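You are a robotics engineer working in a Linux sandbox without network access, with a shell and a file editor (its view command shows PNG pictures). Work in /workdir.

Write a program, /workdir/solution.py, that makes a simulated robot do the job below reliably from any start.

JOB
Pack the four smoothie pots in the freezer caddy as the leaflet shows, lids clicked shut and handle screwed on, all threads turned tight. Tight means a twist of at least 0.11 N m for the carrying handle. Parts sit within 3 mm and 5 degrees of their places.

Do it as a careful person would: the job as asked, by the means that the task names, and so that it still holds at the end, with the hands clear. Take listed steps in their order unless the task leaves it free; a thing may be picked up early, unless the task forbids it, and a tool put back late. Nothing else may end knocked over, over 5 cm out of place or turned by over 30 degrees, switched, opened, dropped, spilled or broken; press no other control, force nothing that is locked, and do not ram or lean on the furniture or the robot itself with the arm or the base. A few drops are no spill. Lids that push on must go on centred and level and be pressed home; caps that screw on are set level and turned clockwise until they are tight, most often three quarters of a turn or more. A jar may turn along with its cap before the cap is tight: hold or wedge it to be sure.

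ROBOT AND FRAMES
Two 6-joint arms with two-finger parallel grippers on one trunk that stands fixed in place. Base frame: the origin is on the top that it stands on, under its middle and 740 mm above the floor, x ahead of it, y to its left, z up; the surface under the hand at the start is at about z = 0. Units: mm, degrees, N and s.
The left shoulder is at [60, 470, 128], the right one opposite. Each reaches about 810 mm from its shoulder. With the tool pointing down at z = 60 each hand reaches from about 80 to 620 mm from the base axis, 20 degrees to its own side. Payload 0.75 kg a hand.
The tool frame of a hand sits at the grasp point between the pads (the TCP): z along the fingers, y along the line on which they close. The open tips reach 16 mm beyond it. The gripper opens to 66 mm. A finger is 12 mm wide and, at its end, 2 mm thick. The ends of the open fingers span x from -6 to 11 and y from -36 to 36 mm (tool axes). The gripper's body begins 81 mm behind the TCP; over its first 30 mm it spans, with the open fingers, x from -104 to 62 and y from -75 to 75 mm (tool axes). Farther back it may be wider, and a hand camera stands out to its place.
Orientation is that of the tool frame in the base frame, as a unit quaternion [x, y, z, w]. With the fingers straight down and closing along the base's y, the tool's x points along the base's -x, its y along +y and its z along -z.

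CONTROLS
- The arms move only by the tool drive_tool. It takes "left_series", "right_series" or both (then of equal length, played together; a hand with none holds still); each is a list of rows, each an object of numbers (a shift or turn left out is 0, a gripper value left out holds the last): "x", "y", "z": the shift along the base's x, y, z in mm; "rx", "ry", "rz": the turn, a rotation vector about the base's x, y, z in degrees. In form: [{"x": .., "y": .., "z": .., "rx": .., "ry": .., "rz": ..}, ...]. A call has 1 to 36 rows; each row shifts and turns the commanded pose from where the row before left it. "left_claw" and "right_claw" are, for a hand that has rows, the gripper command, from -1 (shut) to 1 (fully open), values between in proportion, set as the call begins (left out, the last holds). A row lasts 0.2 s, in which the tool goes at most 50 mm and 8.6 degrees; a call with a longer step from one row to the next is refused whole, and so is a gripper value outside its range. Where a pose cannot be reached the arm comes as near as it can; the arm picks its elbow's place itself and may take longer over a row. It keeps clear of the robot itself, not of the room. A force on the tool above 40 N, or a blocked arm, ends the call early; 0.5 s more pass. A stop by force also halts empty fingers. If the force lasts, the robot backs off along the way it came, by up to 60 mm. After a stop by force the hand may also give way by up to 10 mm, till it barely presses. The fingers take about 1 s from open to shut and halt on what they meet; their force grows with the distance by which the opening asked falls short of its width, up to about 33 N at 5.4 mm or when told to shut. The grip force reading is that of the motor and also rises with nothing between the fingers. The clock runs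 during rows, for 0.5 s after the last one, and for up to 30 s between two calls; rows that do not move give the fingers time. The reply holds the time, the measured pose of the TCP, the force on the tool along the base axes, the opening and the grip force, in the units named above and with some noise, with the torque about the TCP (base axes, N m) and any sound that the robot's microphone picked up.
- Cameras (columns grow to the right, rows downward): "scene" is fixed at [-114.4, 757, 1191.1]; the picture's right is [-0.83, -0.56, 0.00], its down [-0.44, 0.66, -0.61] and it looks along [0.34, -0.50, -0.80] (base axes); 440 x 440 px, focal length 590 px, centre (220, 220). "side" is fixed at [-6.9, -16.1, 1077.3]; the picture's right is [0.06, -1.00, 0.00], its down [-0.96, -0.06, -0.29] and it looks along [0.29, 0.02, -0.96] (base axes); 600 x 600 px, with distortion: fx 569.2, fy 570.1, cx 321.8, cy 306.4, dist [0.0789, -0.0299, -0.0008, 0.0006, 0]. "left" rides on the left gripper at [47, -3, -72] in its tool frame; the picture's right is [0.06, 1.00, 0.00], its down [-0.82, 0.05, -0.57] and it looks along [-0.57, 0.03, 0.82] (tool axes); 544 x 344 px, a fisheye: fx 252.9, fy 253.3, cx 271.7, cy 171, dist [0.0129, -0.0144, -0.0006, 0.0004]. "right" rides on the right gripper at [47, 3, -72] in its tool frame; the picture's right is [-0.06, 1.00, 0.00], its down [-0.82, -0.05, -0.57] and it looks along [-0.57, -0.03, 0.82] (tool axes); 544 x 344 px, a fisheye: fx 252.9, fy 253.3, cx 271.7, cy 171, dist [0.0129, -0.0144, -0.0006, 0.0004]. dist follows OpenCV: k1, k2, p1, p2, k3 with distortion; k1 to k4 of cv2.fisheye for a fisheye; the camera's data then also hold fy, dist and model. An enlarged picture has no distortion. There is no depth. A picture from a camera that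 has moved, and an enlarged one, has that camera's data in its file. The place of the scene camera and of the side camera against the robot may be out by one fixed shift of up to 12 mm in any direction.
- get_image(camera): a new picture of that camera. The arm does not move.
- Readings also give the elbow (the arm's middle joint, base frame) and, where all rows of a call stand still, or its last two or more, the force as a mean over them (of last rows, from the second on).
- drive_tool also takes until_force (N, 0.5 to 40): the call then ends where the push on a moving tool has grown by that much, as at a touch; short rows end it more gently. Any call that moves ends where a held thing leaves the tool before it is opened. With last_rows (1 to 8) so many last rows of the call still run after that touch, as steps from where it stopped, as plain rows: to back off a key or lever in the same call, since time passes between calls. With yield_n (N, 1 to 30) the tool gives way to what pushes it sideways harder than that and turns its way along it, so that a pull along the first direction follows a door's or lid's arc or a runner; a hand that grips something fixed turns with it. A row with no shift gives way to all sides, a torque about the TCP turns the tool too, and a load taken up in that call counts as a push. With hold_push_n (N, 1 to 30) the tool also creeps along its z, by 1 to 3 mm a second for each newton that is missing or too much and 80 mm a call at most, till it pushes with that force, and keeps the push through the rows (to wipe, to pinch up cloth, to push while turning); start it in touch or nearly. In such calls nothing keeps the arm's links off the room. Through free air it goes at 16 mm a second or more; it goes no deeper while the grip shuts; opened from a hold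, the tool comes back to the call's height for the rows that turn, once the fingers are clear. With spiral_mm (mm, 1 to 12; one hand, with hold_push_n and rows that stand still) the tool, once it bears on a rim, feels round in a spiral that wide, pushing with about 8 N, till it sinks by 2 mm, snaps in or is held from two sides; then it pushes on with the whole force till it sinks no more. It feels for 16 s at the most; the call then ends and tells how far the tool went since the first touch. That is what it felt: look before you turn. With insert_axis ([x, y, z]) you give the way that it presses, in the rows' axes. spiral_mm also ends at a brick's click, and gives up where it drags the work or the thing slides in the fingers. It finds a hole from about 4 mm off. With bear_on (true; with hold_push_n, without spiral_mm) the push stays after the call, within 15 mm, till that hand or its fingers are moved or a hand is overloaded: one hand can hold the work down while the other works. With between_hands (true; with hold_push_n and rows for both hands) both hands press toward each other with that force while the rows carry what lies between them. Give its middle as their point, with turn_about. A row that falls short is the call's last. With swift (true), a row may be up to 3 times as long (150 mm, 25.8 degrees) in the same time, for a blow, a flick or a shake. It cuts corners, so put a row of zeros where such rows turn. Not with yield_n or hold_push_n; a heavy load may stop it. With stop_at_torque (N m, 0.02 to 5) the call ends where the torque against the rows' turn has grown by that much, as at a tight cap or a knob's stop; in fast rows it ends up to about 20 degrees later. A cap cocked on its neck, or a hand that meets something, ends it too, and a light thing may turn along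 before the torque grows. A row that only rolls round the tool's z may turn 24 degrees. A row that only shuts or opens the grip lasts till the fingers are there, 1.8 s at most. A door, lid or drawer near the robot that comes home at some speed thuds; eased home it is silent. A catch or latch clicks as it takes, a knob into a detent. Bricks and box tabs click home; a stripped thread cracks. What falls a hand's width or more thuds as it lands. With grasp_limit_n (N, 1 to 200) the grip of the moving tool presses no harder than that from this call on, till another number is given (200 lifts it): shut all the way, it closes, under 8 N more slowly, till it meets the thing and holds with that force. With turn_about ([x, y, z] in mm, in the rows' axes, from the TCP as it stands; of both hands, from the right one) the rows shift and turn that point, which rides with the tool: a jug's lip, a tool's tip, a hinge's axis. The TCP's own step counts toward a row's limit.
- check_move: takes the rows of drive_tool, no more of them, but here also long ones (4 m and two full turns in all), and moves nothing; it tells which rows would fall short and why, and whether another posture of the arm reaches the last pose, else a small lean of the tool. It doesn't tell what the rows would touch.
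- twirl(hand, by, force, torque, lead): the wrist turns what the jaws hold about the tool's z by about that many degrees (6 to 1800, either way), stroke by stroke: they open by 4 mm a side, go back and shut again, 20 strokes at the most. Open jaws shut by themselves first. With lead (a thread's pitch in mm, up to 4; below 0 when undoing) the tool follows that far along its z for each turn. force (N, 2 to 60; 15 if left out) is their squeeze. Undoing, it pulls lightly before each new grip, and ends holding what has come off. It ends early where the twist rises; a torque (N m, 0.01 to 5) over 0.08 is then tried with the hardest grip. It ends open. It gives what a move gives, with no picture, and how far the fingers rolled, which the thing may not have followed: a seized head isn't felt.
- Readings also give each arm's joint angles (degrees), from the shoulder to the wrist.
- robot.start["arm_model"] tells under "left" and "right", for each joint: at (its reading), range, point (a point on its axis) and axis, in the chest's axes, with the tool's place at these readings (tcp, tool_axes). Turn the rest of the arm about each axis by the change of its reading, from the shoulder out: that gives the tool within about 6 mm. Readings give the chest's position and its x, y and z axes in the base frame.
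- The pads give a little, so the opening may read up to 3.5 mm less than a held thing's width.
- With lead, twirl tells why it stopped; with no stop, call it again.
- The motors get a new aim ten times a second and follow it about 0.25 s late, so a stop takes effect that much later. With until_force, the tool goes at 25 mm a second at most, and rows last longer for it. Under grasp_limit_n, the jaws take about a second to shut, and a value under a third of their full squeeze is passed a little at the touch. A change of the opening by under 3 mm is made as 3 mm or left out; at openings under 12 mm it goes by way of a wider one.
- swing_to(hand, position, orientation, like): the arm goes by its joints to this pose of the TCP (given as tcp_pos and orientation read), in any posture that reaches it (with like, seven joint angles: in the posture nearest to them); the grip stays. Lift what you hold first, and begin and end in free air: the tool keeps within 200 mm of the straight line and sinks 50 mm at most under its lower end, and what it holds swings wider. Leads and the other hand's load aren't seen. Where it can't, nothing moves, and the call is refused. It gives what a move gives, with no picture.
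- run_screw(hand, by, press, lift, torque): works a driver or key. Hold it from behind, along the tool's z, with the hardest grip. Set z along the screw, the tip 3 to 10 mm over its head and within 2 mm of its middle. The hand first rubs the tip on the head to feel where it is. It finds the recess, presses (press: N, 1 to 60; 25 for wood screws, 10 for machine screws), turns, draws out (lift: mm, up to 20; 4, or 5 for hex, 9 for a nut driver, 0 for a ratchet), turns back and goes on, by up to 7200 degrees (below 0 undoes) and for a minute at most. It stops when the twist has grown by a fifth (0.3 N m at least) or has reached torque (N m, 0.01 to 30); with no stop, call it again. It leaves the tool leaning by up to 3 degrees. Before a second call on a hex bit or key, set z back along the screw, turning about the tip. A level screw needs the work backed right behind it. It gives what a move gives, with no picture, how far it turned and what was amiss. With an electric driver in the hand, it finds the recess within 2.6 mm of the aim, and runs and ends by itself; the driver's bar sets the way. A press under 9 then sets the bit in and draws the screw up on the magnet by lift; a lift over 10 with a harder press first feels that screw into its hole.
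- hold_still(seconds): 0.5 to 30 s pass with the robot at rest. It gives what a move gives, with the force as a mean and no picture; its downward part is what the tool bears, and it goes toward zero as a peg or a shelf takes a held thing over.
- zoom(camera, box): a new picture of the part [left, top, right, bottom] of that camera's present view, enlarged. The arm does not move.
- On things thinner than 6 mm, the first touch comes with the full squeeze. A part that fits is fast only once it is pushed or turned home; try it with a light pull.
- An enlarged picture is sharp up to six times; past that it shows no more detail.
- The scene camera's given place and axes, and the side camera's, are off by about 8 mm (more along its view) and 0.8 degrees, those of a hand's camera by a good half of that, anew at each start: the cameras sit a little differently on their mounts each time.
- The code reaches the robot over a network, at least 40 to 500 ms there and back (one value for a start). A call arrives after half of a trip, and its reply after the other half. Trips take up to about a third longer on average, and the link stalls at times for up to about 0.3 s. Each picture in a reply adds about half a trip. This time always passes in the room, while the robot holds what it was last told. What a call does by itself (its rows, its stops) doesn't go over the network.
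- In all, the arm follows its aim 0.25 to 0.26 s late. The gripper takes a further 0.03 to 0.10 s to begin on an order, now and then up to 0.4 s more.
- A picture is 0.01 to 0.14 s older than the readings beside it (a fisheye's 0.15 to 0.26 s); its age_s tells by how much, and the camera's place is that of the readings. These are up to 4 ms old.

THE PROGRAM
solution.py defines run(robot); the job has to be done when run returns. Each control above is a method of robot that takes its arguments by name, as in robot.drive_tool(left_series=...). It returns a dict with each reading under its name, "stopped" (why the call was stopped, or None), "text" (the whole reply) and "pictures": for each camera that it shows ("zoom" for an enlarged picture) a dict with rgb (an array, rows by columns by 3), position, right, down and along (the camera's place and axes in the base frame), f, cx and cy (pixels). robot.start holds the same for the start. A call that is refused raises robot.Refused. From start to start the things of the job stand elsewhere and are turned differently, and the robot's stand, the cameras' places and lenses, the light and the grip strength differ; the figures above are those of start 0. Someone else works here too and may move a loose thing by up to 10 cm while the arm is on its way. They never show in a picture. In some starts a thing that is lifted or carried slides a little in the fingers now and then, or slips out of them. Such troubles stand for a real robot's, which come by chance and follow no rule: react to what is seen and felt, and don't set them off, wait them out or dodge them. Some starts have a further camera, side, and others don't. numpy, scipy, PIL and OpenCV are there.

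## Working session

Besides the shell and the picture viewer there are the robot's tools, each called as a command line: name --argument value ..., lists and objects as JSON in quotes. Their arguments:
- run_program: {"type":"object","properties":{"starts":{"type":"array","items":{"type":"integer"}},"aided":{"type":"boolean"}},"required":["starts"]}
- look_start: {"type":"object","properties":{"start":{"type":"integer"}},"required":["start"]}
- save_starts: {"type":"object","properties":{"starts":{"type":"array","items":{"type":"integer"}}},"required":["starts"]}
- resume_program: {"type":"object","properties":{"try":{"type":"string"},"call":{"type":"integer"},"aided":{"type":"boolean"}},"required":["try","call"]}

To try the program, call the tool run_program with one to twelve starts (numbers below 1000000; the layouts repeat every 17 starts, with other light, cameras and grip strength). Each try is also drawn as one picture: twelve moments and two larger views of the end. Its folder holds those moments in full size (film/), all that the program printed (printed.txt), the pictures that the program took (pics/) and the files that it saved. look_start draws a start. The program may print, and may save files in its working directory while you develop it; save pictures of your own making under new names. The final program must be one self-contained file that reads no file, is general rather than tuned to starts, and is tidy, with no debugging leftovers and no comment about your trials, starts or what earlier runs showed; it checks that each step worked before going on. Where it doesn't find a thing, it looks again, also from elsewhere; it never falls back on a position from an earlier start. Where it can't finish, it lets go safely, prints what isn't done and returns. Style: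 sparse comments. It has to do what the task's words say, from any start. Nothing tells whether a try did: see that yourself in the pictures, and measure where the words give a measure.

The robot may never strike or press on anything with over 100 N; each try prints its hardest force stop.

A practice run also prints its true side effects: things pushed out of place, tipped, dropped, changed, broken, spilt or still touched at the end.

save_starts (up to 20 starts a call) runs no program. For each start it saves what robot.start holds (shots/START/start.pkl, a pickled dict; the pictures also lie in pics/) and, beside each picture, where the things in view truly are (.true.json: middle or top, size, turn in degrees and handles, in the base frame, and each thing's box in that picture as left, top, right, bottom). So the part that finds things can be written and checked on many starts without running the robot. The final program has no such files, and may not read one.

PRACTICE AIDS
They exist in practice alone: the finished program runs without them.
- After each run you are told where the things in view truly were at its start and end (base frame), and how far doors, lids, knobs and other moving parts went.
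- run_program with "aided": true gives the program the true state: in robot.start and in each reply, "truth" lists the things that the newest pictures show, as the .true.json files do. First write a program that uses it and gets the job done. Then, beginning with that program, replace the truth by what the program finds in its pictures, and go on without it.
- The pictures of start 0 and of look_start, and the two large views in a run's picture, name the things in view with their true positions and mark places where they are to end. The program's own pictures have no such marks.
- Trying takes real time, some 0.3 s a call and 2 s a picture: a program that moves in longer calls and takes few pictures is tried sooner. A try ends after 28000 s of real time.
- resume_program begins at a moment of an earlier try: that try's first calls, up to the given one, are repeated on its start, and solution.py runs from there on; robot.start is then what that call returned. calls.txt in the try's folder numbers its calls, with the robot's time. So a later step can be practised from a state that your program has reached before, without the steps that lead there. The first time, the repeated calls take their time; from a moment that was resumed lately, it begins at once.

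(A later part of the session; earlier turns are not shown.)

View /workdir/dev/m1.png

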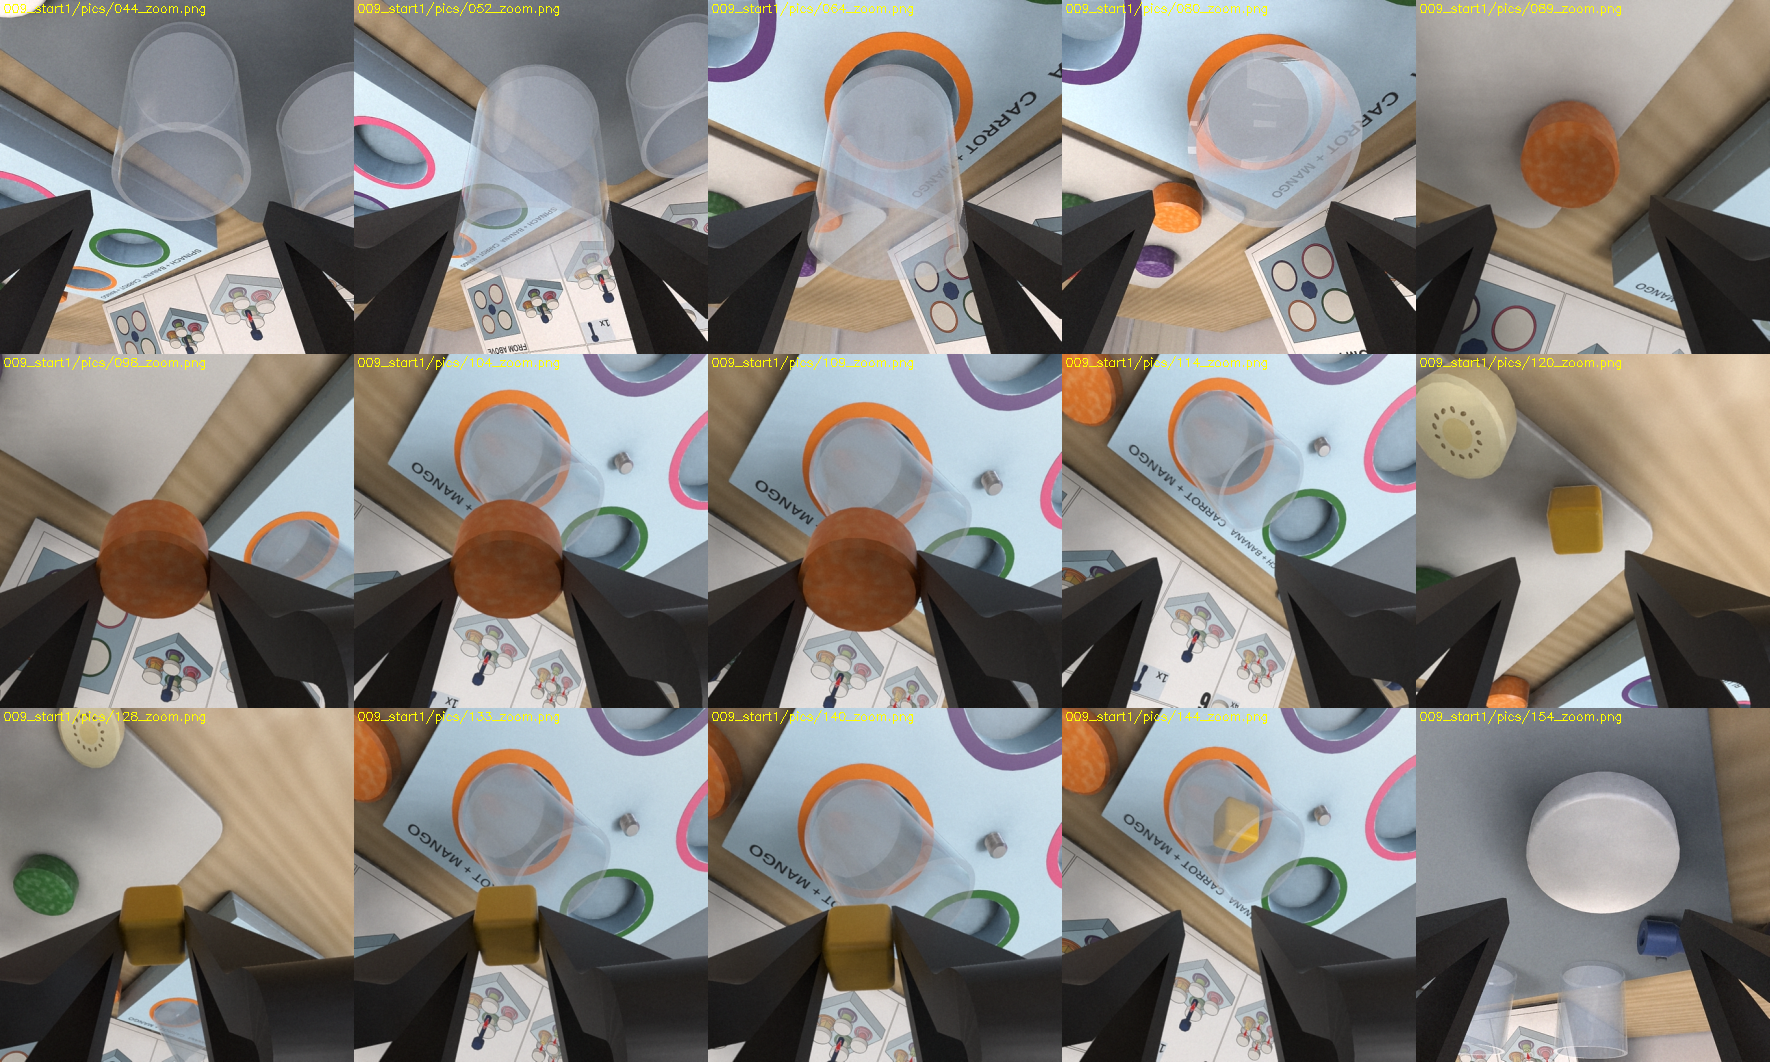

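```bash
cd /workdir; ls; ls runs dev src; wc -l src/*.py dev/*.py; cat src/a_base.py
```

```text
dev
pics
runs
shots
solution.py
src
start0
dev:
__pycache__
cad0.py
cal2.py
dbg.py
exp.py
fric.py
kin0.py
lib0.py
m1.png
m2.png
mont.py
ortho.py
recal.py
state1.pkl
sv1.pkl
sv13.pkl
sv15.pkl
sv16.pkl
sv2.pkl
sv3.pkl
sv4.pkl
sv6.pkl
sv7.pkl
sv9.pkl

runs:
002_start0
003_start0
004_start0
004_start5
005_start0
006_start0
007_start7
008_start1
008_start13
008_start15
008_start16
008_start2
008_start3
008_start4
008_start6
008_start9
009_start1

src:
a_base.py
b_arm.py
c_caddy.py
  174 src/a_base.py
  227 src/b_arm.py
  114 src/c_caddy.py
  100 dev/cad0.py
   17 dev/cal2.py
   11 dev/dbg.py
   51 dev/exp.py
   23 dev/fric.py
   45 dev/kin0.py
   50 dev/lib0.py
   15 dev/mont.py
   16 dev/ortho.py
   16 dev/recal.py
  859 total
import cv2
import numpy as np
from scipy import ndimage
from scipy.optimize import least_squares
from scipy.spatial.transform import Rotation

UP = np.array([0.0, 0.0, 1.0])
DOWN = np.diag([-1.0, 1.0, -1.0])
JOINTS = [0, 1, 3, 4, 5, 6]
OPEN = 66.0
TIP = 16.0
FINGER_LINE = np.array([2.3, 0.0, 0.0])


class Trouble(Exception):
    """A step that could not be done."""


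# ---------------------------------------------------------------- geometry

def norm(v):
    return np.linalg.norm(v, axis=-1)


def unit(v):
    return np.asarray(v, float) / (norm(v)[..., None] + 1e-12)


def turn(vector):
    return cv2.Rodrigues(np.radians(np.asarray(vector, float)))[0]


def yawed(angle):
    return turn(UP * angle)


def rotvec(rot):
    return Rotation.from_matrix(rot).as_rotvec(degrees=True)


def angle_between(a, b):
    return np.degrees(np.arccos(np.clip(unit(a) @ unit(b), -1, 1)))


def bearing(v):
    return np.degrees(np.arctan2(v[1], v[0]))


def wrap(angle, period=360):
    return (angle + period / 2) % period - period / 2


def swing(a, b):
    """The shortest rotation that takes direction a to direction b."""
    axis = np.cross(a, b)
    return turn(unit(axis if norm(axis) > 1e-9 else np.cross(a, [1, 0.3, 0])) * angle_between(a, b))


def frame(rot=np.eye(3), pos=(0, 0, 0)):
    out = np.eye(4)
    out[:3, :3], out[:3, 3] = rot, pos
    return out


def inverse(pose):
    return frame(pose[:3, :3].T, -pose[:3, :3].T @ pose[:3, 3])


def carry(pose, points):
    return np.asarray(points, float) @ pose[:3, :3].T + pose[:3, 3]


def moved(pose, shift=(0, 0, 0), rotation=(0, 0, 0)):
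    return frame(turn(rotation) @ pose[:3, :3], pose[:3, 3] + shift)


def difference(a, b):
    """The shift and turn, in base axes, that lead from pose b to pose a."""
    return np.r_[a[:3, 3] - b[:3, 3], rotvec(a[:3, :3] @ b[:3, :3].T)]


def squared(axes):
    u, _, v = np.linalg.svd(np.array(axes, float).T)
    return u @ v


def circle(radius, z=0.0, count=48):
    a = np.arange(count) * 2 * np.pi / count
    return np.c_[radius * np.cos(a), radius * np.sin(a), np.full(count, float(z))]


def block(xs, ys, zs):
    return np.array([[x, y, z] for x in xs for y in ys for z in zs], float)


def finger_points(width, side):
    """Corners of one finger in the tool frame."""
    rings = [(TIP, 6, 0, 1.5), (-26, 23, 3, 25), (-53, 35, 5, 26), (-81, 25, 5, 26)]
    return np.array([[x * half, side * (width / 2 + y), z]
                     for z, half, *ys in rings for x in (-1, 1) for y in ys])


# ---------------------------------------------------------------- pictures

class View:
    """A picture with its camera's pose in the base frame."""

    def __init__(self, picture, pose, tool=None, width=OPEN):
        self.data, self.pose, self.tool, self.width = picture, pose, tool, width
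        self.rgb = picture.get("rgb")

    def pixels(self, local):
        d = self.data
        r = norm(local[..., :2]) + 1e-9
        if d.get("model") == "fisheye":
            a = np.minimum(np.arctan2(r, local[..., 2]), 1.5)
            scale = a * (1 + sum(k * a ** (2 * i + 2) for i, k in enumerate(d["dist"]))) / r
        else:
            scale = 1 / np.maximum(local[..., 2], 1e-3)
        return local[..., :2] * scale[..., None] * [d["f"], d.get("fy", d["f"])] + [d["cx"], d["cy"]]

    def project(self, points):
        return self.pixels(carry(inverse(self.pose), points))

    def rays(self, uv):
        """Directions in the camera's frame; for enlarged pictures."""
        xy = (np.asarray(uv, float) - [self.data["cx"], self.data["cy"]]) / self.data["f"]
        return np.concatenate([xy, np.ones_like(xy[..., :1])], -1)

    def free(self):
        """1 where the picture shows the scene, 0 on the fingers and outside the lens."""
        mask = np.ones(self.rgb.shape[:2], np.uint8)
        if self.data.get("model") == "fisheye":
            v, u = np.indices(mask.shape)
            mask[np.hypot(u - self.data["cx"], v - self.data["cy"]) > self.data["f"] * 1.02] = 0
        for side in (-1, 1):
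            corners = finger_points(self.width, side)[:12]
            t = np.linspace(0, 1, 6)[:, None, None]
            edges = np.concatenate([corners[a:a + 4] * (1 - t) + corners[a + 4:a + 8] * t for a in (0, 4)])
            uv = np.clip(self.project(carry(self.tool, edges.reshape(-1, 3))), -4000, 4000)
            cv2.fillConvexPoly(mask, cv2.convexHull(uv.round().astype(np.int32)), 0)
        return cv2.erode(mask, np.ones((3, 3), np.uint8), iterations=int(1 + self.data["f"] / 120)).astype(np.float32)


def sample(image, uv):
    uv = (np.clip(uv, -1e4, 1e4) - 0.5).astype(np.float32)
    return cv2.remap(image, uv[..., 0], uv[..., 1], cv2.INTER_LINEAR)


def ground(centre, half, step, z):
    """A square grid of points on a level plane."""
    g = np.arange(-half, half + step / 2, step)
    x, y = np.meshgrid(centre[0] + g, centre[1] + g, indexing="ij")
    return np.stack([x, y, np.full_like(x, z)], -1)


def outward(view, points, tangents, outs):
    """Pixels of contour points, and the picture's normals there."""
    uv = view.project(points)
    along = view.project(points + 0.1 * tangents) - uv
    normals = unit(np.c_[along[:, 1], -along[:, 0]])
    return uv, normals * np.sign(((view.project(points + 0.1 * outs) - uv) * normals).sum(1))[:, None]


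def find_edges(image, free, uv, normals, reach, floor):
    """Follows each normal to where the image falls most; gives the points and which are sound."""
    steps = np.arange(-reach - 2, reach + 2.01, 0.5)
    lines = uv[:, None] + steps[None, :, None] * normals[:, None]
    fall = -2 * ndimage.gaussian_filter1d(sample(image, lines), 1.8, axis=1, order=1)
    fall *= ndimage.minimum_filter1d(sample(free, lines), 9, axis=1) > 0.99
    best = np.argmax((fall * np.exp(-0.5 * (steps / reach) ** 2))[:, 4:-4], 1) + 4
    before, at, after = (fall[np.arange(len(uv)), best + i] for i in (-1, 0, 1))
    offset = steps[best] + np.clip(0.25 * (after - before) / np.maximum(2 * at - before - after, 1e-9), -1, 1)
    return uv + offset[:, None] * normals, (at > floor) & (before > 0) & (after > 0)
```

```bash
cd /workdir; cat src/b_arm.py; cat src/c_caddy.py
```

```text
# ---------------------------------------------------------------- arms

class Arm:
    """One arm: its kinematics, its calibration, and moves that allow for the joints' friction."""

    def __init__(self, robot, side):
        self.robot, self.side = robot, side
        start = robot.start
        model = start["arm_model"][side]
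        chest = np.round(start["chest position"])
        self.at = np.array(model["at"])[JOINTS]
        self.limits = np.array(model["range"])[JOINTS]
        self.points = np.array(model["point"])[JOINTS] + chest
        self.axes = unit(np.array(model["axis"])[JOINTS])
        self.home = frame(squared(model["tool_axes"]), model["tcp"] + chest)
        self.shoulder = self.points[1]
        self.sign = np.sign(self.shoulder[1])
        self.lens = {k: v for k, v in start["pictures"][side].items() if k != "rgb"}
        self.given_mount = inverse(self.home) @ self.given_pose(self.lens)
        self.mount = self.given_mount
        self.offset, self.flange = np.zeros(6), frame(pos=FINGER_LINE)
        self.trim = np.zeros((2, 6))
        self.heading = np.zeros(6)
        self.aim = None
        self.take(start)

    @staticmethod
    def given_pose(picture):
        return frame(squared([picture[k] for k in ("right", "down", "along")]), picture["position"])

    def chain(self, q):
        pose, points, axes = np.eye(4), [], []
        for point, axis, angle in zip(self.points, self.axes, q - self.at):
            points.append(carry(pose, point))
            axes.append(pose[:3, :3] @ axis)
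            rot = turn(axis * angle)
            pose = pose @ frame(rot, point - rot @ point)
        return pose @ self.home, np.array(points), np.array(axes)

    def jacobian(self, q):
        pose, points, axes = self.chain(q)
        return pose, np.r_[np.radians(np.cross(axes, pose[:3, 3] - points)).T, axes.T]

    def joints_for(self, pose, q):
        for _ in range(25):
            now, jac = self.jacobian(q)
            step = np.linalg.solve(jac.T @ jac + 1e-6 * np.eye(6), jac.T @ difference(pose, now))
            q = q + step * min(1, 20 / (abs(step).max() + 1e-9))
            if abs(step).max() < 2e-3:
                return q
        return None

    def true_pose(self, q):
        return self.chain(q + self.offset)[0] @ self.flange

    @property
    def pose(self):
        return self.true_pose(self.q)

    def azimuth(self, point):
        return bearing(point[:2] - self.shoulder[:2])

    def posed(self, point, yaw=0.0, lean=0.0):
        """A tool pose with the fingers leaning outward, turned by yaw from the arm's plane."""
        return frame(yawed(self.azimuth(np.asarray(point)) + yaw) @ turn([0, -lean, 0]) @ DOWN, point)

    def solve(self, pose, seed=None):
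        """Joint readings at which the tool is truly at this pose, or None."""
        if norm(carry(pose, [0, 0, -200]) - self.shoulder) > 596:
            return None
        if seed is None:
            azimuth = self.azimuth(carry(pose, [0, 0, -200]))
            roll = wrap(bearing(pose[:3, 1]) - 90 - azimuth)
            seed = np.array([-self.sign * azimuth, 10, 85, 0, 75, self.sign * roll])
        q = self.joints_for(pose @ inverse(self.flange), seed)
        if q is None:
            return None
        q = q - self.offset
        inside = (q > self.limits[:, 0] + 6).all() and (q < self.limits[:, 1] - 6).all()
        return q if inside and q[2] > 28 and q[4] > 12 and abs(q[3]) < 110 else None

    def take(self, reply):
        self.reply = reply
        self.width = reply[self.side + "_width"]
        q = np.array(reply[self.side + "_joint angles"])[JOINTS]
        pose, jac = self.jacobian(q)
        miss = reply[self.side + "_tcp_pos"] - pose[:3, 3]
        self.q = q + jac[:3].T @ np.linalg.solve(jac[:3] @ jac[:3].T + 25 * np.eye(3), miss)
        return reply

    def lag(self, q, heading):
        """How far the command must lead each joint that moves this way."""
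        pose, points, _ = self.chain(q)
        out = unit(np.r_[points[4, :2] - self.shoulder[:2], 0])
        wrist = (points[4] - self.shoulder) @ out
        forearm = (points[4] - points[2]) @ out
        hand = (pose[:3, 3] - points[4]) @ out
        rising = np.array([0.2, 0.3 - 0.0011 * wrist, 0.1 - 0.0003 * forearm, 0.2, 0.15 - 0.0005 * hand, 0.15])
        falling = np.array([-0.2, -0.45 - 0.0046 * wrist, -0.3 - 0.0017 * forearm, -0.2, -0.25 - 0.002 * hand, -0.15])
        rising, falling = rising + self.trim[0], falling + self.trim[1]
        return (rising + falling) / 2 + heading * (rising - falling) / 2

    def drive(self, rows, claw=None, **options):
        keys = ("x", "y", "z", "rx", "ry", "rz")
        options[self.side + "_series"] = [dict(zip(keys, map(float, row))) for row in rows]
        if claw is not None:
            options[self.side + "_claw"] = float(np.clip(2 * claw / OPEN - 1, -1, 1))
        return self.take(self.robot.drive_tool(**options))

    def anchor(self):
        """Gives the arm a known command where it stands."""
        aim = self.q + self.lag(self.q, 0)
        pose = self.chain(aim)[0]
        self.take(self.robot.swing_to(
            hand=self.side, position=pose[:3, 3].tolist(),
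            orientation=Rotation.from_matrix(pose[:3, :3]).as_quat().tolist(),
            like=np.insert(aim, 2, 0).tolist()))
        self.aim, self.heading = aim, np.zeros(6)

    def route(self, goal, speed):
        """Joint waypoints, one for each row, to the joints goal; reach and height change evenly."""
        first, last = self.pose, self.true_pose(goal)
        ends = [p[:3, 3] - self.shoulder for p in (first, last)]
        gap = difference(last, first)
        count = int(np.ceil(max(norm(gap[:3]) / speed, norm(gap[3:]) / 6, abs(goal - self.q).max() / 6, 1)))
        path = []
        for t in np.arange(1, count) / count:
            q = self.q + t * (goal - self.q)
            pose = self.true_pose(q)
            reach = norm(ends[0][:2]) * (1 - t) + norm(ends[1][:2]) * t
            pose[:2, 3] = self.shoulder[:2] + reach * unit(pose[:2, 3] - self.shoulder[:2])
            pose[2, 3] = first[2, 3] * (1 - t) + last[2, 3] * t
            better = self.solve(pose, q)
            path.append(q if better is None else better)
        return path + [goal]

    def go(self, pose, speed=30.0, claw=None, rest=1):
        """Moves the tool to a true pose at about speed mm a row."""
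        goal = self.solve(pose)
        if goal is None:
            raise Trouble("a pose is out of the %s arm's reach" % self.side)
        if self.aim is None:
            self.anchor()
        begin = previous = self.q
        lead = self.aim - self.q
        rows, command = [], self.chain(self.aim)[0]
        for q in self.route(goal, speed):
            moving = abs(q - previous) > 0.03
            self.heading = np.where(moving, np.sign(q - previous), self.heading)
            lead = np.where(moving, self.lag(q, self.heading), lead)
            self.aim, previous = q + lead, q
            following = self.chain(self.aim)[0]
            step = difference(following, command)
            parts = int(max(norm(step[:3]) / 48, norm(step[3:]) / 8.4)) + 1
            rows += [step / parts] * parts
            command = following
        rows += [np.zeros(6)] * rest
        for i in range(0, len(rows), 36):
            if self.drive(rows[i:i + 36], claw)["stopped"]:
                self.aim = None
                raise Trouble("the %s arm was stopped: %s" % (self.side, self.reply["stopped"]))
        self.learn(begin, goal)

    def learn(self, begin, goal):
        miss = goal - self.q
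        sure = (abs(goal - begin) > 0.06) & (abs(miss) < 1.5)
        gain = np.where(abs(self.q - begin) > 0.1, 0.6, 1.0)
        for way, row in ((1, 0), (-1, 1)):
            self.trim[row] += np.where(sure & (self.heading == way), gain * miss, 0)
        self.trim = np.clip(self.trim, -0.8, 0.8)

    def settle(self, pose, tolerance=0.7, tries=5, speed=12.0):
        for _ in range(tries):
            self.go(pose, speed)
            miss = difference(pose, self.pose)
            if norm(miss[:2]) < tolerance and abs(miss[2]) < 1.5 * tolerance and norm(miss[3:]) < 1:
                break
        return miss

    def look(self, points=None, box=None):
        """A picture from the hand camera, enlarged to these points or this box if given."""
        if points is not None:
            uv = View(self.lens, self.pose @ self.mount).project(points)
            size = np.array([2 * self.lens["cx"], 2 * self.lens["cy"]]).round() - 2
            side = np.clip(np.ptp(uv, axis=0).max() + 8, 60, size[1])
            corner = np.clip((uv.min(0) + uv.max(0) - side) / 2, 0, size - side)
            box = np.r_[corner, corner + side]
        if box is None:
            picture = self.robot.get_image(camera=self.side)["pictures"][self.side]
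        else:
            picture = self.robot.zoom(camera=self.side, box=[int(v) for v in box])["pictures"]["zoom"]
        q = self.joints_for(self.given_pose(picture) @ inverse(self.given_mount), self.q)
        view = View(picture, None, None, self.width)
        view.q = self.q if q is None else q
        return self.placed(view)

    def placed(self, view):
        view.tool = self.true_pose(view.q)
        view.pose = view.tool @ self.mount
        return view

    def find_fingertips(self, views):
        """Sets the camera's place on the hand from where the open fingertips show."""
        bright = np.max([v.rgb.max(2) for v in views], 0).astype(np.float32)
        probe = View(views[0].data, self.mount)
        rays = []
        for side in (-1, 1):
            corner = np.array([6, side * (OPEN / 2 + 0.35), TIP])
            middle = probe.project(np.array([6.0, 0, TIP]))[0]
            dark = bright < 0.5 * np.median(bright[:40]) + 15
            dark[:, slice(int(middle), None) if side < 0 else slice(0, int(middle))] = False
            labels, _ = ndimage.label(ndimage.binary_opening(dark, iterations=1))
            sizes = np.bincount(labels.ravel())[1:]
            if not len(sizes):
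                return False
            v, u = np.nonzero(labels == 1 + sizes.argmax())
            best = np.argsort(v + 0.45 * side * u)[:4]
            uv = np.array([u[best].mean(), v[best].mean()]) + 0.5
            if norm(uv - probe.project(corner)) > 0.2 * probe.data["f"]:
                return False
            rays.append((self.mount[:3, :3] @ unit(probe.rays(uv)), corner))
        across = [np.eye(3) - np.outer(ray, ray) for ray, _ in rays]
        place = np.linalg.solve(sum(across), sum(a @ corner for a, (_, corner) in zip(across, rays)))
        self.mount = frame(self.mount[:3, :3], place)
        return True


# ---------------------------------------------------------------- the caddy

DECK = 36.0
WELLS = {"green": (-44, 44), "orange": (44, 44), "pink": (-44, -44), "purple": (44, -44)}
RING_HUES = {"green": (-105, 35), "orange": (-42, 14), "pink": (2, 22), "purple": (45, 22)}
RING = 33.0


def chroma(rgb):
    """Log of red and of blue over green: shade leaves them nearly alone."""
    log = np.log(rgb.astype(np.float32) + 8)
    return np.stack([log[..., 0] - log[..., 1], log[..., 2] - log[..., 1]], -1)


def spot_caddy(view, centre, half):
    """A rough pose of the caddy from its four coloured rings, and the score of the match."""
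    step = 2.0
    grid = ground(centre, half, step, DECK)
    uv = view.project(grid)
    rgb, free = sample(view.rgb, uv), sample(view.free(), uv)
    tint = chroma(rgb)
    blueness = np.where((free > 0.5) & (rgb[..., 1] > 90), tint[..., 1] - tint[..., 0], -9)
    deck = blueness >= np.sort(blueness.ravel())[-2500]
    tint = tint - np.median(tint[deck], 0)
    hue, strength = np.degrees(np.arctan2(tint[..., 1], tint[..., 0])), np.clip(norm(tint) / 0.25, 0, 1)
    radius = norm(ground((0, 0), 44, step, 0))
    zones = [(radius > 27) & (radius < 34), (radius > 37) & (radius < 44)]
    kernel = (zones[0] / zones[0].sum() - zones[1] / zones[1].sum()).astype(np.float32)
    rings = {}
    for name, (middle, spread) in RING_HUES.items():
        like = strength * np.exp(-0.5 * (wrap(hue - middle) / spread) ** 2) * free * (rgb.max(-1) > 40)
        rings[name] = cv2.filter2D(like.astype(np.float32), -1, kernel, borderType=cv2.BORDER_CONSTANT)
    wide = {name: np.sqrt(ndimage.maximum_filter(np.maximum(r, 0), 7)) for name, r in rings.items()}
    best = (-1,)
    for yaw in range(0, 360, 4):
        cells = {name: np.round(yawed(yaw)[:2, :2] @ at / step).astype(int) for name, at in WELLS.items()}
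        total = cv2.blur(sum(np.roll(wide[name], -cells[name], (0, 1)) for name in WELLS), (3, 3))
        if total.max() > best[0]:
            best = (total.max(), yaw, cells, np.array(np.unravel_index(total.argmax(), total.shape)))
    score, yaw, cells, cell = best
    pose = frame(yawed(yaw), grid[tuple(cell)] * [1, 1, 0])
    seen = []
    for name in WELLS:
        low = np.clip(cell + cells[name] - 5, 0, len(grid) - 11)
        window = rings[name][low[0]:low[0] + 11, low[1]:low[1] + 11]
        seen.append(uv[tuple(low + np.unravel_index(window.argmax(), window.shape))])
    centres = [(*at, DECK) for at in WELLS.values()]

    def misfit(v):
        return np.r_[(view.project(carry(moved(pose, v[:3], v[3:]), centres)) - seen).ravel() / 2, v[2:5] / [15, 4, 4]]

    v = least_squares(misfit, np.zeros(6), loss="soft_l1").x
    return moved(pose, v[:3], v[3:]), score / 4


def caddy_outline():
    ring = circle(1, 0, 72)
    points = [ring * RING + (*at, DECK) for at in WELLS.values()]
    outs = [-ring] * 4
    for quarter in range(4):
        points.append(block([95], np.linspace(-85, 85, 36), [DECK]) @ yawed(90 * quarter).T)
        outs.append(np.tile(yawed(90 * quarter)[:, 0], (36, 1)))
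    return np.concatenate(points), np.concatenate(outs)


def fit_caddy(view, pose, reaches=(14, 8, 4, 3), stiffness=0.01, hidden=None):
    """The caddy's pose as this view shows it, and how many points of its outline agree."""
    points, outs = caddy_outline()
    image = view.rgb[..., 1:].astype(np.float32).mean(2)
    free = view.free() if hidden is None else view.free() * (1 - hidden)
    first = pose
    for reach in reaches:
        away = outs @ pose[:3, :3].T
        uv, normals = outward(view, carry(pose, points), np.cross(pose[:3, 2], away), away)
        edge, good = find_edges(image, free, uv, normals, reach, 2.5)
        if good.sum() < 40:
            return first, 0

        def misfit(v):
            trial = moved(pose, v[:3], v[3:])
            gaps = ((view.project(carry(trial, points[good])) - edge[good]) * normals[good]).sum(1)
            return np.r_[gaps, np.clip(stiffness * difference(trial, first)[2:5] * [1, 4, 4], -50, 50)]

        result = least_squares(misfit, np.zeros(6), loss="cauchy", f_scale=reach / 6)
        pose = moved(pose, result.x[:3], result.x[3:])
    return pose, int((abs(result.fun[:-3]) < 0.7).sum())


def calibrate(sightings):
    """Fits each arm's joint offsets to views of the caddy; gives the caddy's pose.

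    A sighting is (arm, joints, the caddy's pose in the camera's frame).
    """
    arms = list(dict.fromkeys(arm for arm, _, _ in sightings))
    arm, q, seen = sightings[-1]
    guess = arm.true_pose(q) @ arm.mount @ seen
    spread = np.array([0.6, 0.4, 0.4, 2, 2, 4, 0.7, 0.5, 0.7, 0.4, 0.4, 0.4])

    def misfit(v):
        caddy = frame(yawed(v[2]), (v[0], v[1], 0))
        out = []
        for arm, w in zip(arms, v[3:].reshape(-1, 12)):
            arm.offset, arm.flange = w[:6], frame(turn(w[9:]), w[6:9] + FINGER_LINE)
            out.append(w / spread)
        for arm, q, seen in sightings:
            out.append(difference(arm.true_pose(q) @ arm.mount @ seen, caddy) / [0.5, 0.5, 0.5, 0.15, 0.15, 0.1])
        return np.concatenate(out)

    v = np.r_[guess[:2, 3], bearing(guess[:3, 0]), np.zeros(12 * len(arms))]
    v = least_squares(misfit, v, loss="soft_l1").x
    worst = abs(misfit(v)[12 * len(arms):]).reshape(-1, 6).max(1)
    return frame(yawed(v[2]), (v[0], v[1], 0)), worst
```

```bash
cd /workdir; cat dev/dbg.py dev/exp.py dev/mont.py; cat solution.py; nproc; free -g
```

```text
import sys, pickle, glob, os, time, numpy as np, cv2
np.set_printoptions(suppress=True, linewidth=200, precision=2)
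def load(name='core'):
    import types
    m=types.ModuleType(name); sys.modules[name]=m
    src=''.join(open(f).read() for f in sorted(glob.glob('/workdir/src/*.py')))
    open('/tmp/core_%d.py'%os.getpid(),'w').write(src)
    exec(compile(src,'/tmp/core_%d.py'%os.getpid(),'exec'),m.__dict__); return m
def vd(v): return dict(data=v.data,pose=v.pose,tool=v.tool,width=v.width,q=getattr(v,'q',None))
def dv(C,d):
    v=C.View(d['data'],d['pose'],d['tool'],d['width']); v.q=d['q']; return v
import sys
sys.path.insert(0,'/workdir/dev')
from dbg import *
C=load(); globals().update({k:v for k,v in C.__dict__.items() if not k.startswith('__')})
out=open('out.txt','w')
def P(*a): print(*a,file=out,flush=True)
def park(a): a.go(a.posed([260,a.sign*330,230]))
def cal_true(robot,arms):
    t=[t for t in robot.start['truth'] if 'caddy' in t['name']][0]; caddy=frame(yawed(t['yaw']),t['centre'][:2]+[0])
    for a in arms: park(a)
    for a in arms:
        views=[]
        for yaw,lean,dist in((0,20,150),(45,10,130),(-45,10,130),(0,0,110),(25,30,190),(-25,30,190)):
            c=caddy[:3,3]+UP*DECK
            for extra in (0,8,16,24,32):
                pose=a.posed(c,yaw,lean+extra); ray=pose[:3,:3]@turn([0,-12,0])@UP
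                pose[:3,3]=c-ray*(dist+100)-pose[:3,:3]@a.mount[:3,3]
                if a.solve(pose) is not None and pose[2,3]>125: break
            else: continue
            a.go(pose,rest=2); views.append(a.look(box=[140,0,404,264]))
        a.find_fingertips(views); obs=[]
        for v in views:
            a.placed(v); g,sc=spot_caddy(v,caddy[:2,3],150); g,n=fit_caddy(v,g); obs.append((v.q,inverse(v.pose)@g))
        def f(v):
            a.offset=v[:6]; a.flange=frame(turn(v[9:12]),v[6:9]+FINGER_LINE); cad=moved(caddy,[v[12],v[13],0],[0,0,v[14]])
            return np.r_[v/[.6,.4,.4,2,2,4,.7,.5,.7,.4,.4,.4,.2,.2,.3],np.concatenate([difference(a.true_pose(q)@a.mount@g,cad)/[.5,.5,.5,.15,.15,.1] for q,g in obs])]
        f(least_squares(f,np.zeros(15),loss='soft_l1').x); park(a)
    return caddy
def save_state(arms,caddy,fn): pickle.dump((caddy,[(a.offset,a.flange,a.mount,a.trim,a.given_mount) for a in arms]),open(fn,'wb'))
def load_state(arms,fn):
    caddy,st=pickle.load(open(fn,'rb'))
    for a,s in zip(arms,st): a.offset,a.flange,a.mount,a.trim,a.given_mount=s
    return caddy
def near(robot,name,p,cam='side'):
    T=[t for t in robot.get_image(camera=cam)['truth'] if name in t['name']]
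    if not T: return None
    t=min(T,key=lambda t:norm(np.array(t['centre'])[:2]-p[:2])); return t
def tell(robot,name,p,cam='side'):
    t=near(robot,name,p,cam); P('   truth',name,None if t is None else (np.array(t['centre'])-np.r_[p[:2],0],'tilt',t['tilt'],t['foot_top_z']))
def st(a,tag):
    r=a.reply; s=a.side; extra=[l for l in r['text'].split('\n') if not any(k in l for k in('clock','left_','right_','chest','joints allow'))]
    P(tag,'pinch',carry(a.pose,[0,0,13]),'F',r[s+'_contact_force'],'M',r[s+'_moment'],'w',a.width,r[s+'_gripper_force'],r['stopped'] or '',extra or '')
def pinch(a,p,yaw=0,lean=0):
    pose=a.posed(np.array(p,float),yaw,lean); pose[:3,3]-=pose[:3,:3]@[0,0,13]; return pose
def lower(a,pose,hs,tol=.7):
    for h in hs[:-1]: a.go(moved(pose,UP*h),speed=12); P('   at',h,difference(moved(pose,UP*h),a.pose))
    m=a.settle(moved(pose,UP*hs[-1]),tol,speed=6); P('   at',hs[-1],m)
VIEWS=[]
def shot(a,tag,**k):
    if not k: k=dict(box=[150,0,394,244])
    v=a.look(**k); VIEWS.append((tag,vd(v))); pickle.dump(VIEWS,open('views.pkl','wb')); return v
import sys, pickle, numpy as np, cv2
def mont(ims, cols):
    h=max(i.shape[0] for i in ims); w=max(i.shape[1] for i in ims)
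    rows=(len(ims)+cols-1)//cols
    M=np.zeros((rows*h,cols*w,3),np.uint8)
    for k,i in enumerate(ims):
        M[(k//cols)*h:(k//cols)*h+i.shape[0],(k%cols)*w:(k%cols)*w+i.shape[1]]=i
    return M
if __name__=='__main__':
    out=sys.argv[1]; cols=int(sys.argv[2]); sc=float(sys.argv[3])
    ims=[]
    for f in sys.argv[4:]:
        im=cv2.imread(f); im=cv2.resize(im,None,fx=sc,fy=sc,interpolation=cv2.INTER_AREA if sc<1 else cv2.INTER_CUBIC)
        cv2.putText(im,f[-28:],(3,12),0,0.4,(0,255,255),1); ims.append(im)
    cv2.imwrite(out,mont(ims,cols))
import sys
sys.path.insert(0,'/workdir/dev')
from exp import *
def run(robot):
    L,R=arms=[Arm(robot,s) for s in('left','right')]
    caddy=cal_true(robot,arms); save_state(arms,caddy,'/workdir/dev/state1.pkl')
    Z=np.zeros(6)
    well=carry(caddy,(*WELLS['orange'],0)); P('well',well)
    a=L; p=np.array([350,130,70-14.]); g=pinch(a,p,0,28)
    a.go(moved(g,UP*90)); lower(a,g,[45,30]); shot(a,'pot')
    lower(a,g,[15,5,0]); a.drive([Z],claw=0,grasp_limit_n=10); st(a,'grip'); tell(robot,'pot',p)
    a.go(moved(g,UP*70)); st(a,'lift'); shot(a,'held'); tell(robot,'pot',carry(a.pose,[0,0,13]))
    t=pinch(a,np.r_[well[:2],DECK+48],0,28); a.go(moved(t,UP*45)); lower(a,t,[25,12,6]); v=shot(a,'over'); tell(robot,'pot',well)
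    c,n=fit_caddy(v,caddy,(6,4,3),.3); P('caddy',n,difference(c,caddy))
    for h in (0,-6,-12,-18,-24,-30,-36,-42):
        a.go(moved(t,UP*h),speed=6); st(a,'h%d'%h)
    tell(robot,'pot',well); a.drive([Z],claw=66); st(a,'open'); a.go(moved(a.pose,UP*50),speed=12); shot(a,'in'); tell(robot,'pot',well); park(a)
    top=near(robot,'pot',well)['foot_top_z'][1]
    a=R
    for name,p,w,f,tipz in(('carrot',[408,-186,30-4.],41,8,top+1),('mango',[245,-214,30-7.],22,3,top-8)):
        yaw=0 if name=='carrot' else wrap(-138-a.azimuth(np.array(p)),90)
        g=pinch(a,p,yaw,15); a.go(moved(g,UP*90),claw=w+16); lower(a,g,[45,30]); shot(a,name)
        lower(a,g,[15,5,0]); a.drive([Z],claw=0,grasp_limit_n=f); st(a,'grip'); a.drive([Z]*4); st(a,'grip')
        a.go(moved(g,UP*100)); st(a,'lift'); shot(a,'held'); tell(robot,name,carry(a.pose,[0,0,13]))
        t=pinch(a,np.r_[well[:2],tipz+3],0,15); a.go(moved(t,UP*55)); lower(a,t,[35,25]); v=shot(a,'over')
        lower(a,t,[12,5,0]); shot(a,'down'); tell(robot,name,well); a.drive([Z],claw=a.width+4); st(a,'open'); a.go(moved(a.pose,UP*50),speed=12); shot(a,'in'); tell(robot,name,well)
    park(a)
    a=L; p=np.array([350,310,8+6.]); g=pinch(a,p,0,28); g=pinch(a,p+UP*2.5,0,28)
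    a.go(moved(g,UP*120)); lower(a,g,[45,30]); shot(a,'lid')
    lower(a,g,[15,5,0]); a.drive([Z],claw=0,grasp_limit_n=15); st(a,'grip'); tell(robot,'lid',p)
    a.go(moved(g,UP*120)); st(a,'lift'); shot(a,'held'); tell(robot,'lid',carry(a.pose,[0,0,13]))
    t=pinch(a,np.r_[well[:2],top+8.5],0,28); a.go(moved(t,UP*45)); lower(a,t,[25,12,6]); v=shot(a,'over'); tell(robot,'lid',well)
    for h in (2,-2,-6,-10,-15,-20,-26,-32):
        a.go(moved(t,UP*h),speed=6); st(a,'h%d'%h)
    tell(robot,'lid',well); a.go(a.pose); a.drive([Z],claw=66); st(a,'open'); a.go(moved(a.pose,UP*50),speed=12); shot(a,'in'); tell(robot,'lid',well); park(a)
2
               total        used        free      shared  buff/cache   available
Mem:               3           0           3           0           0           3
Swap:              0           0           0
```

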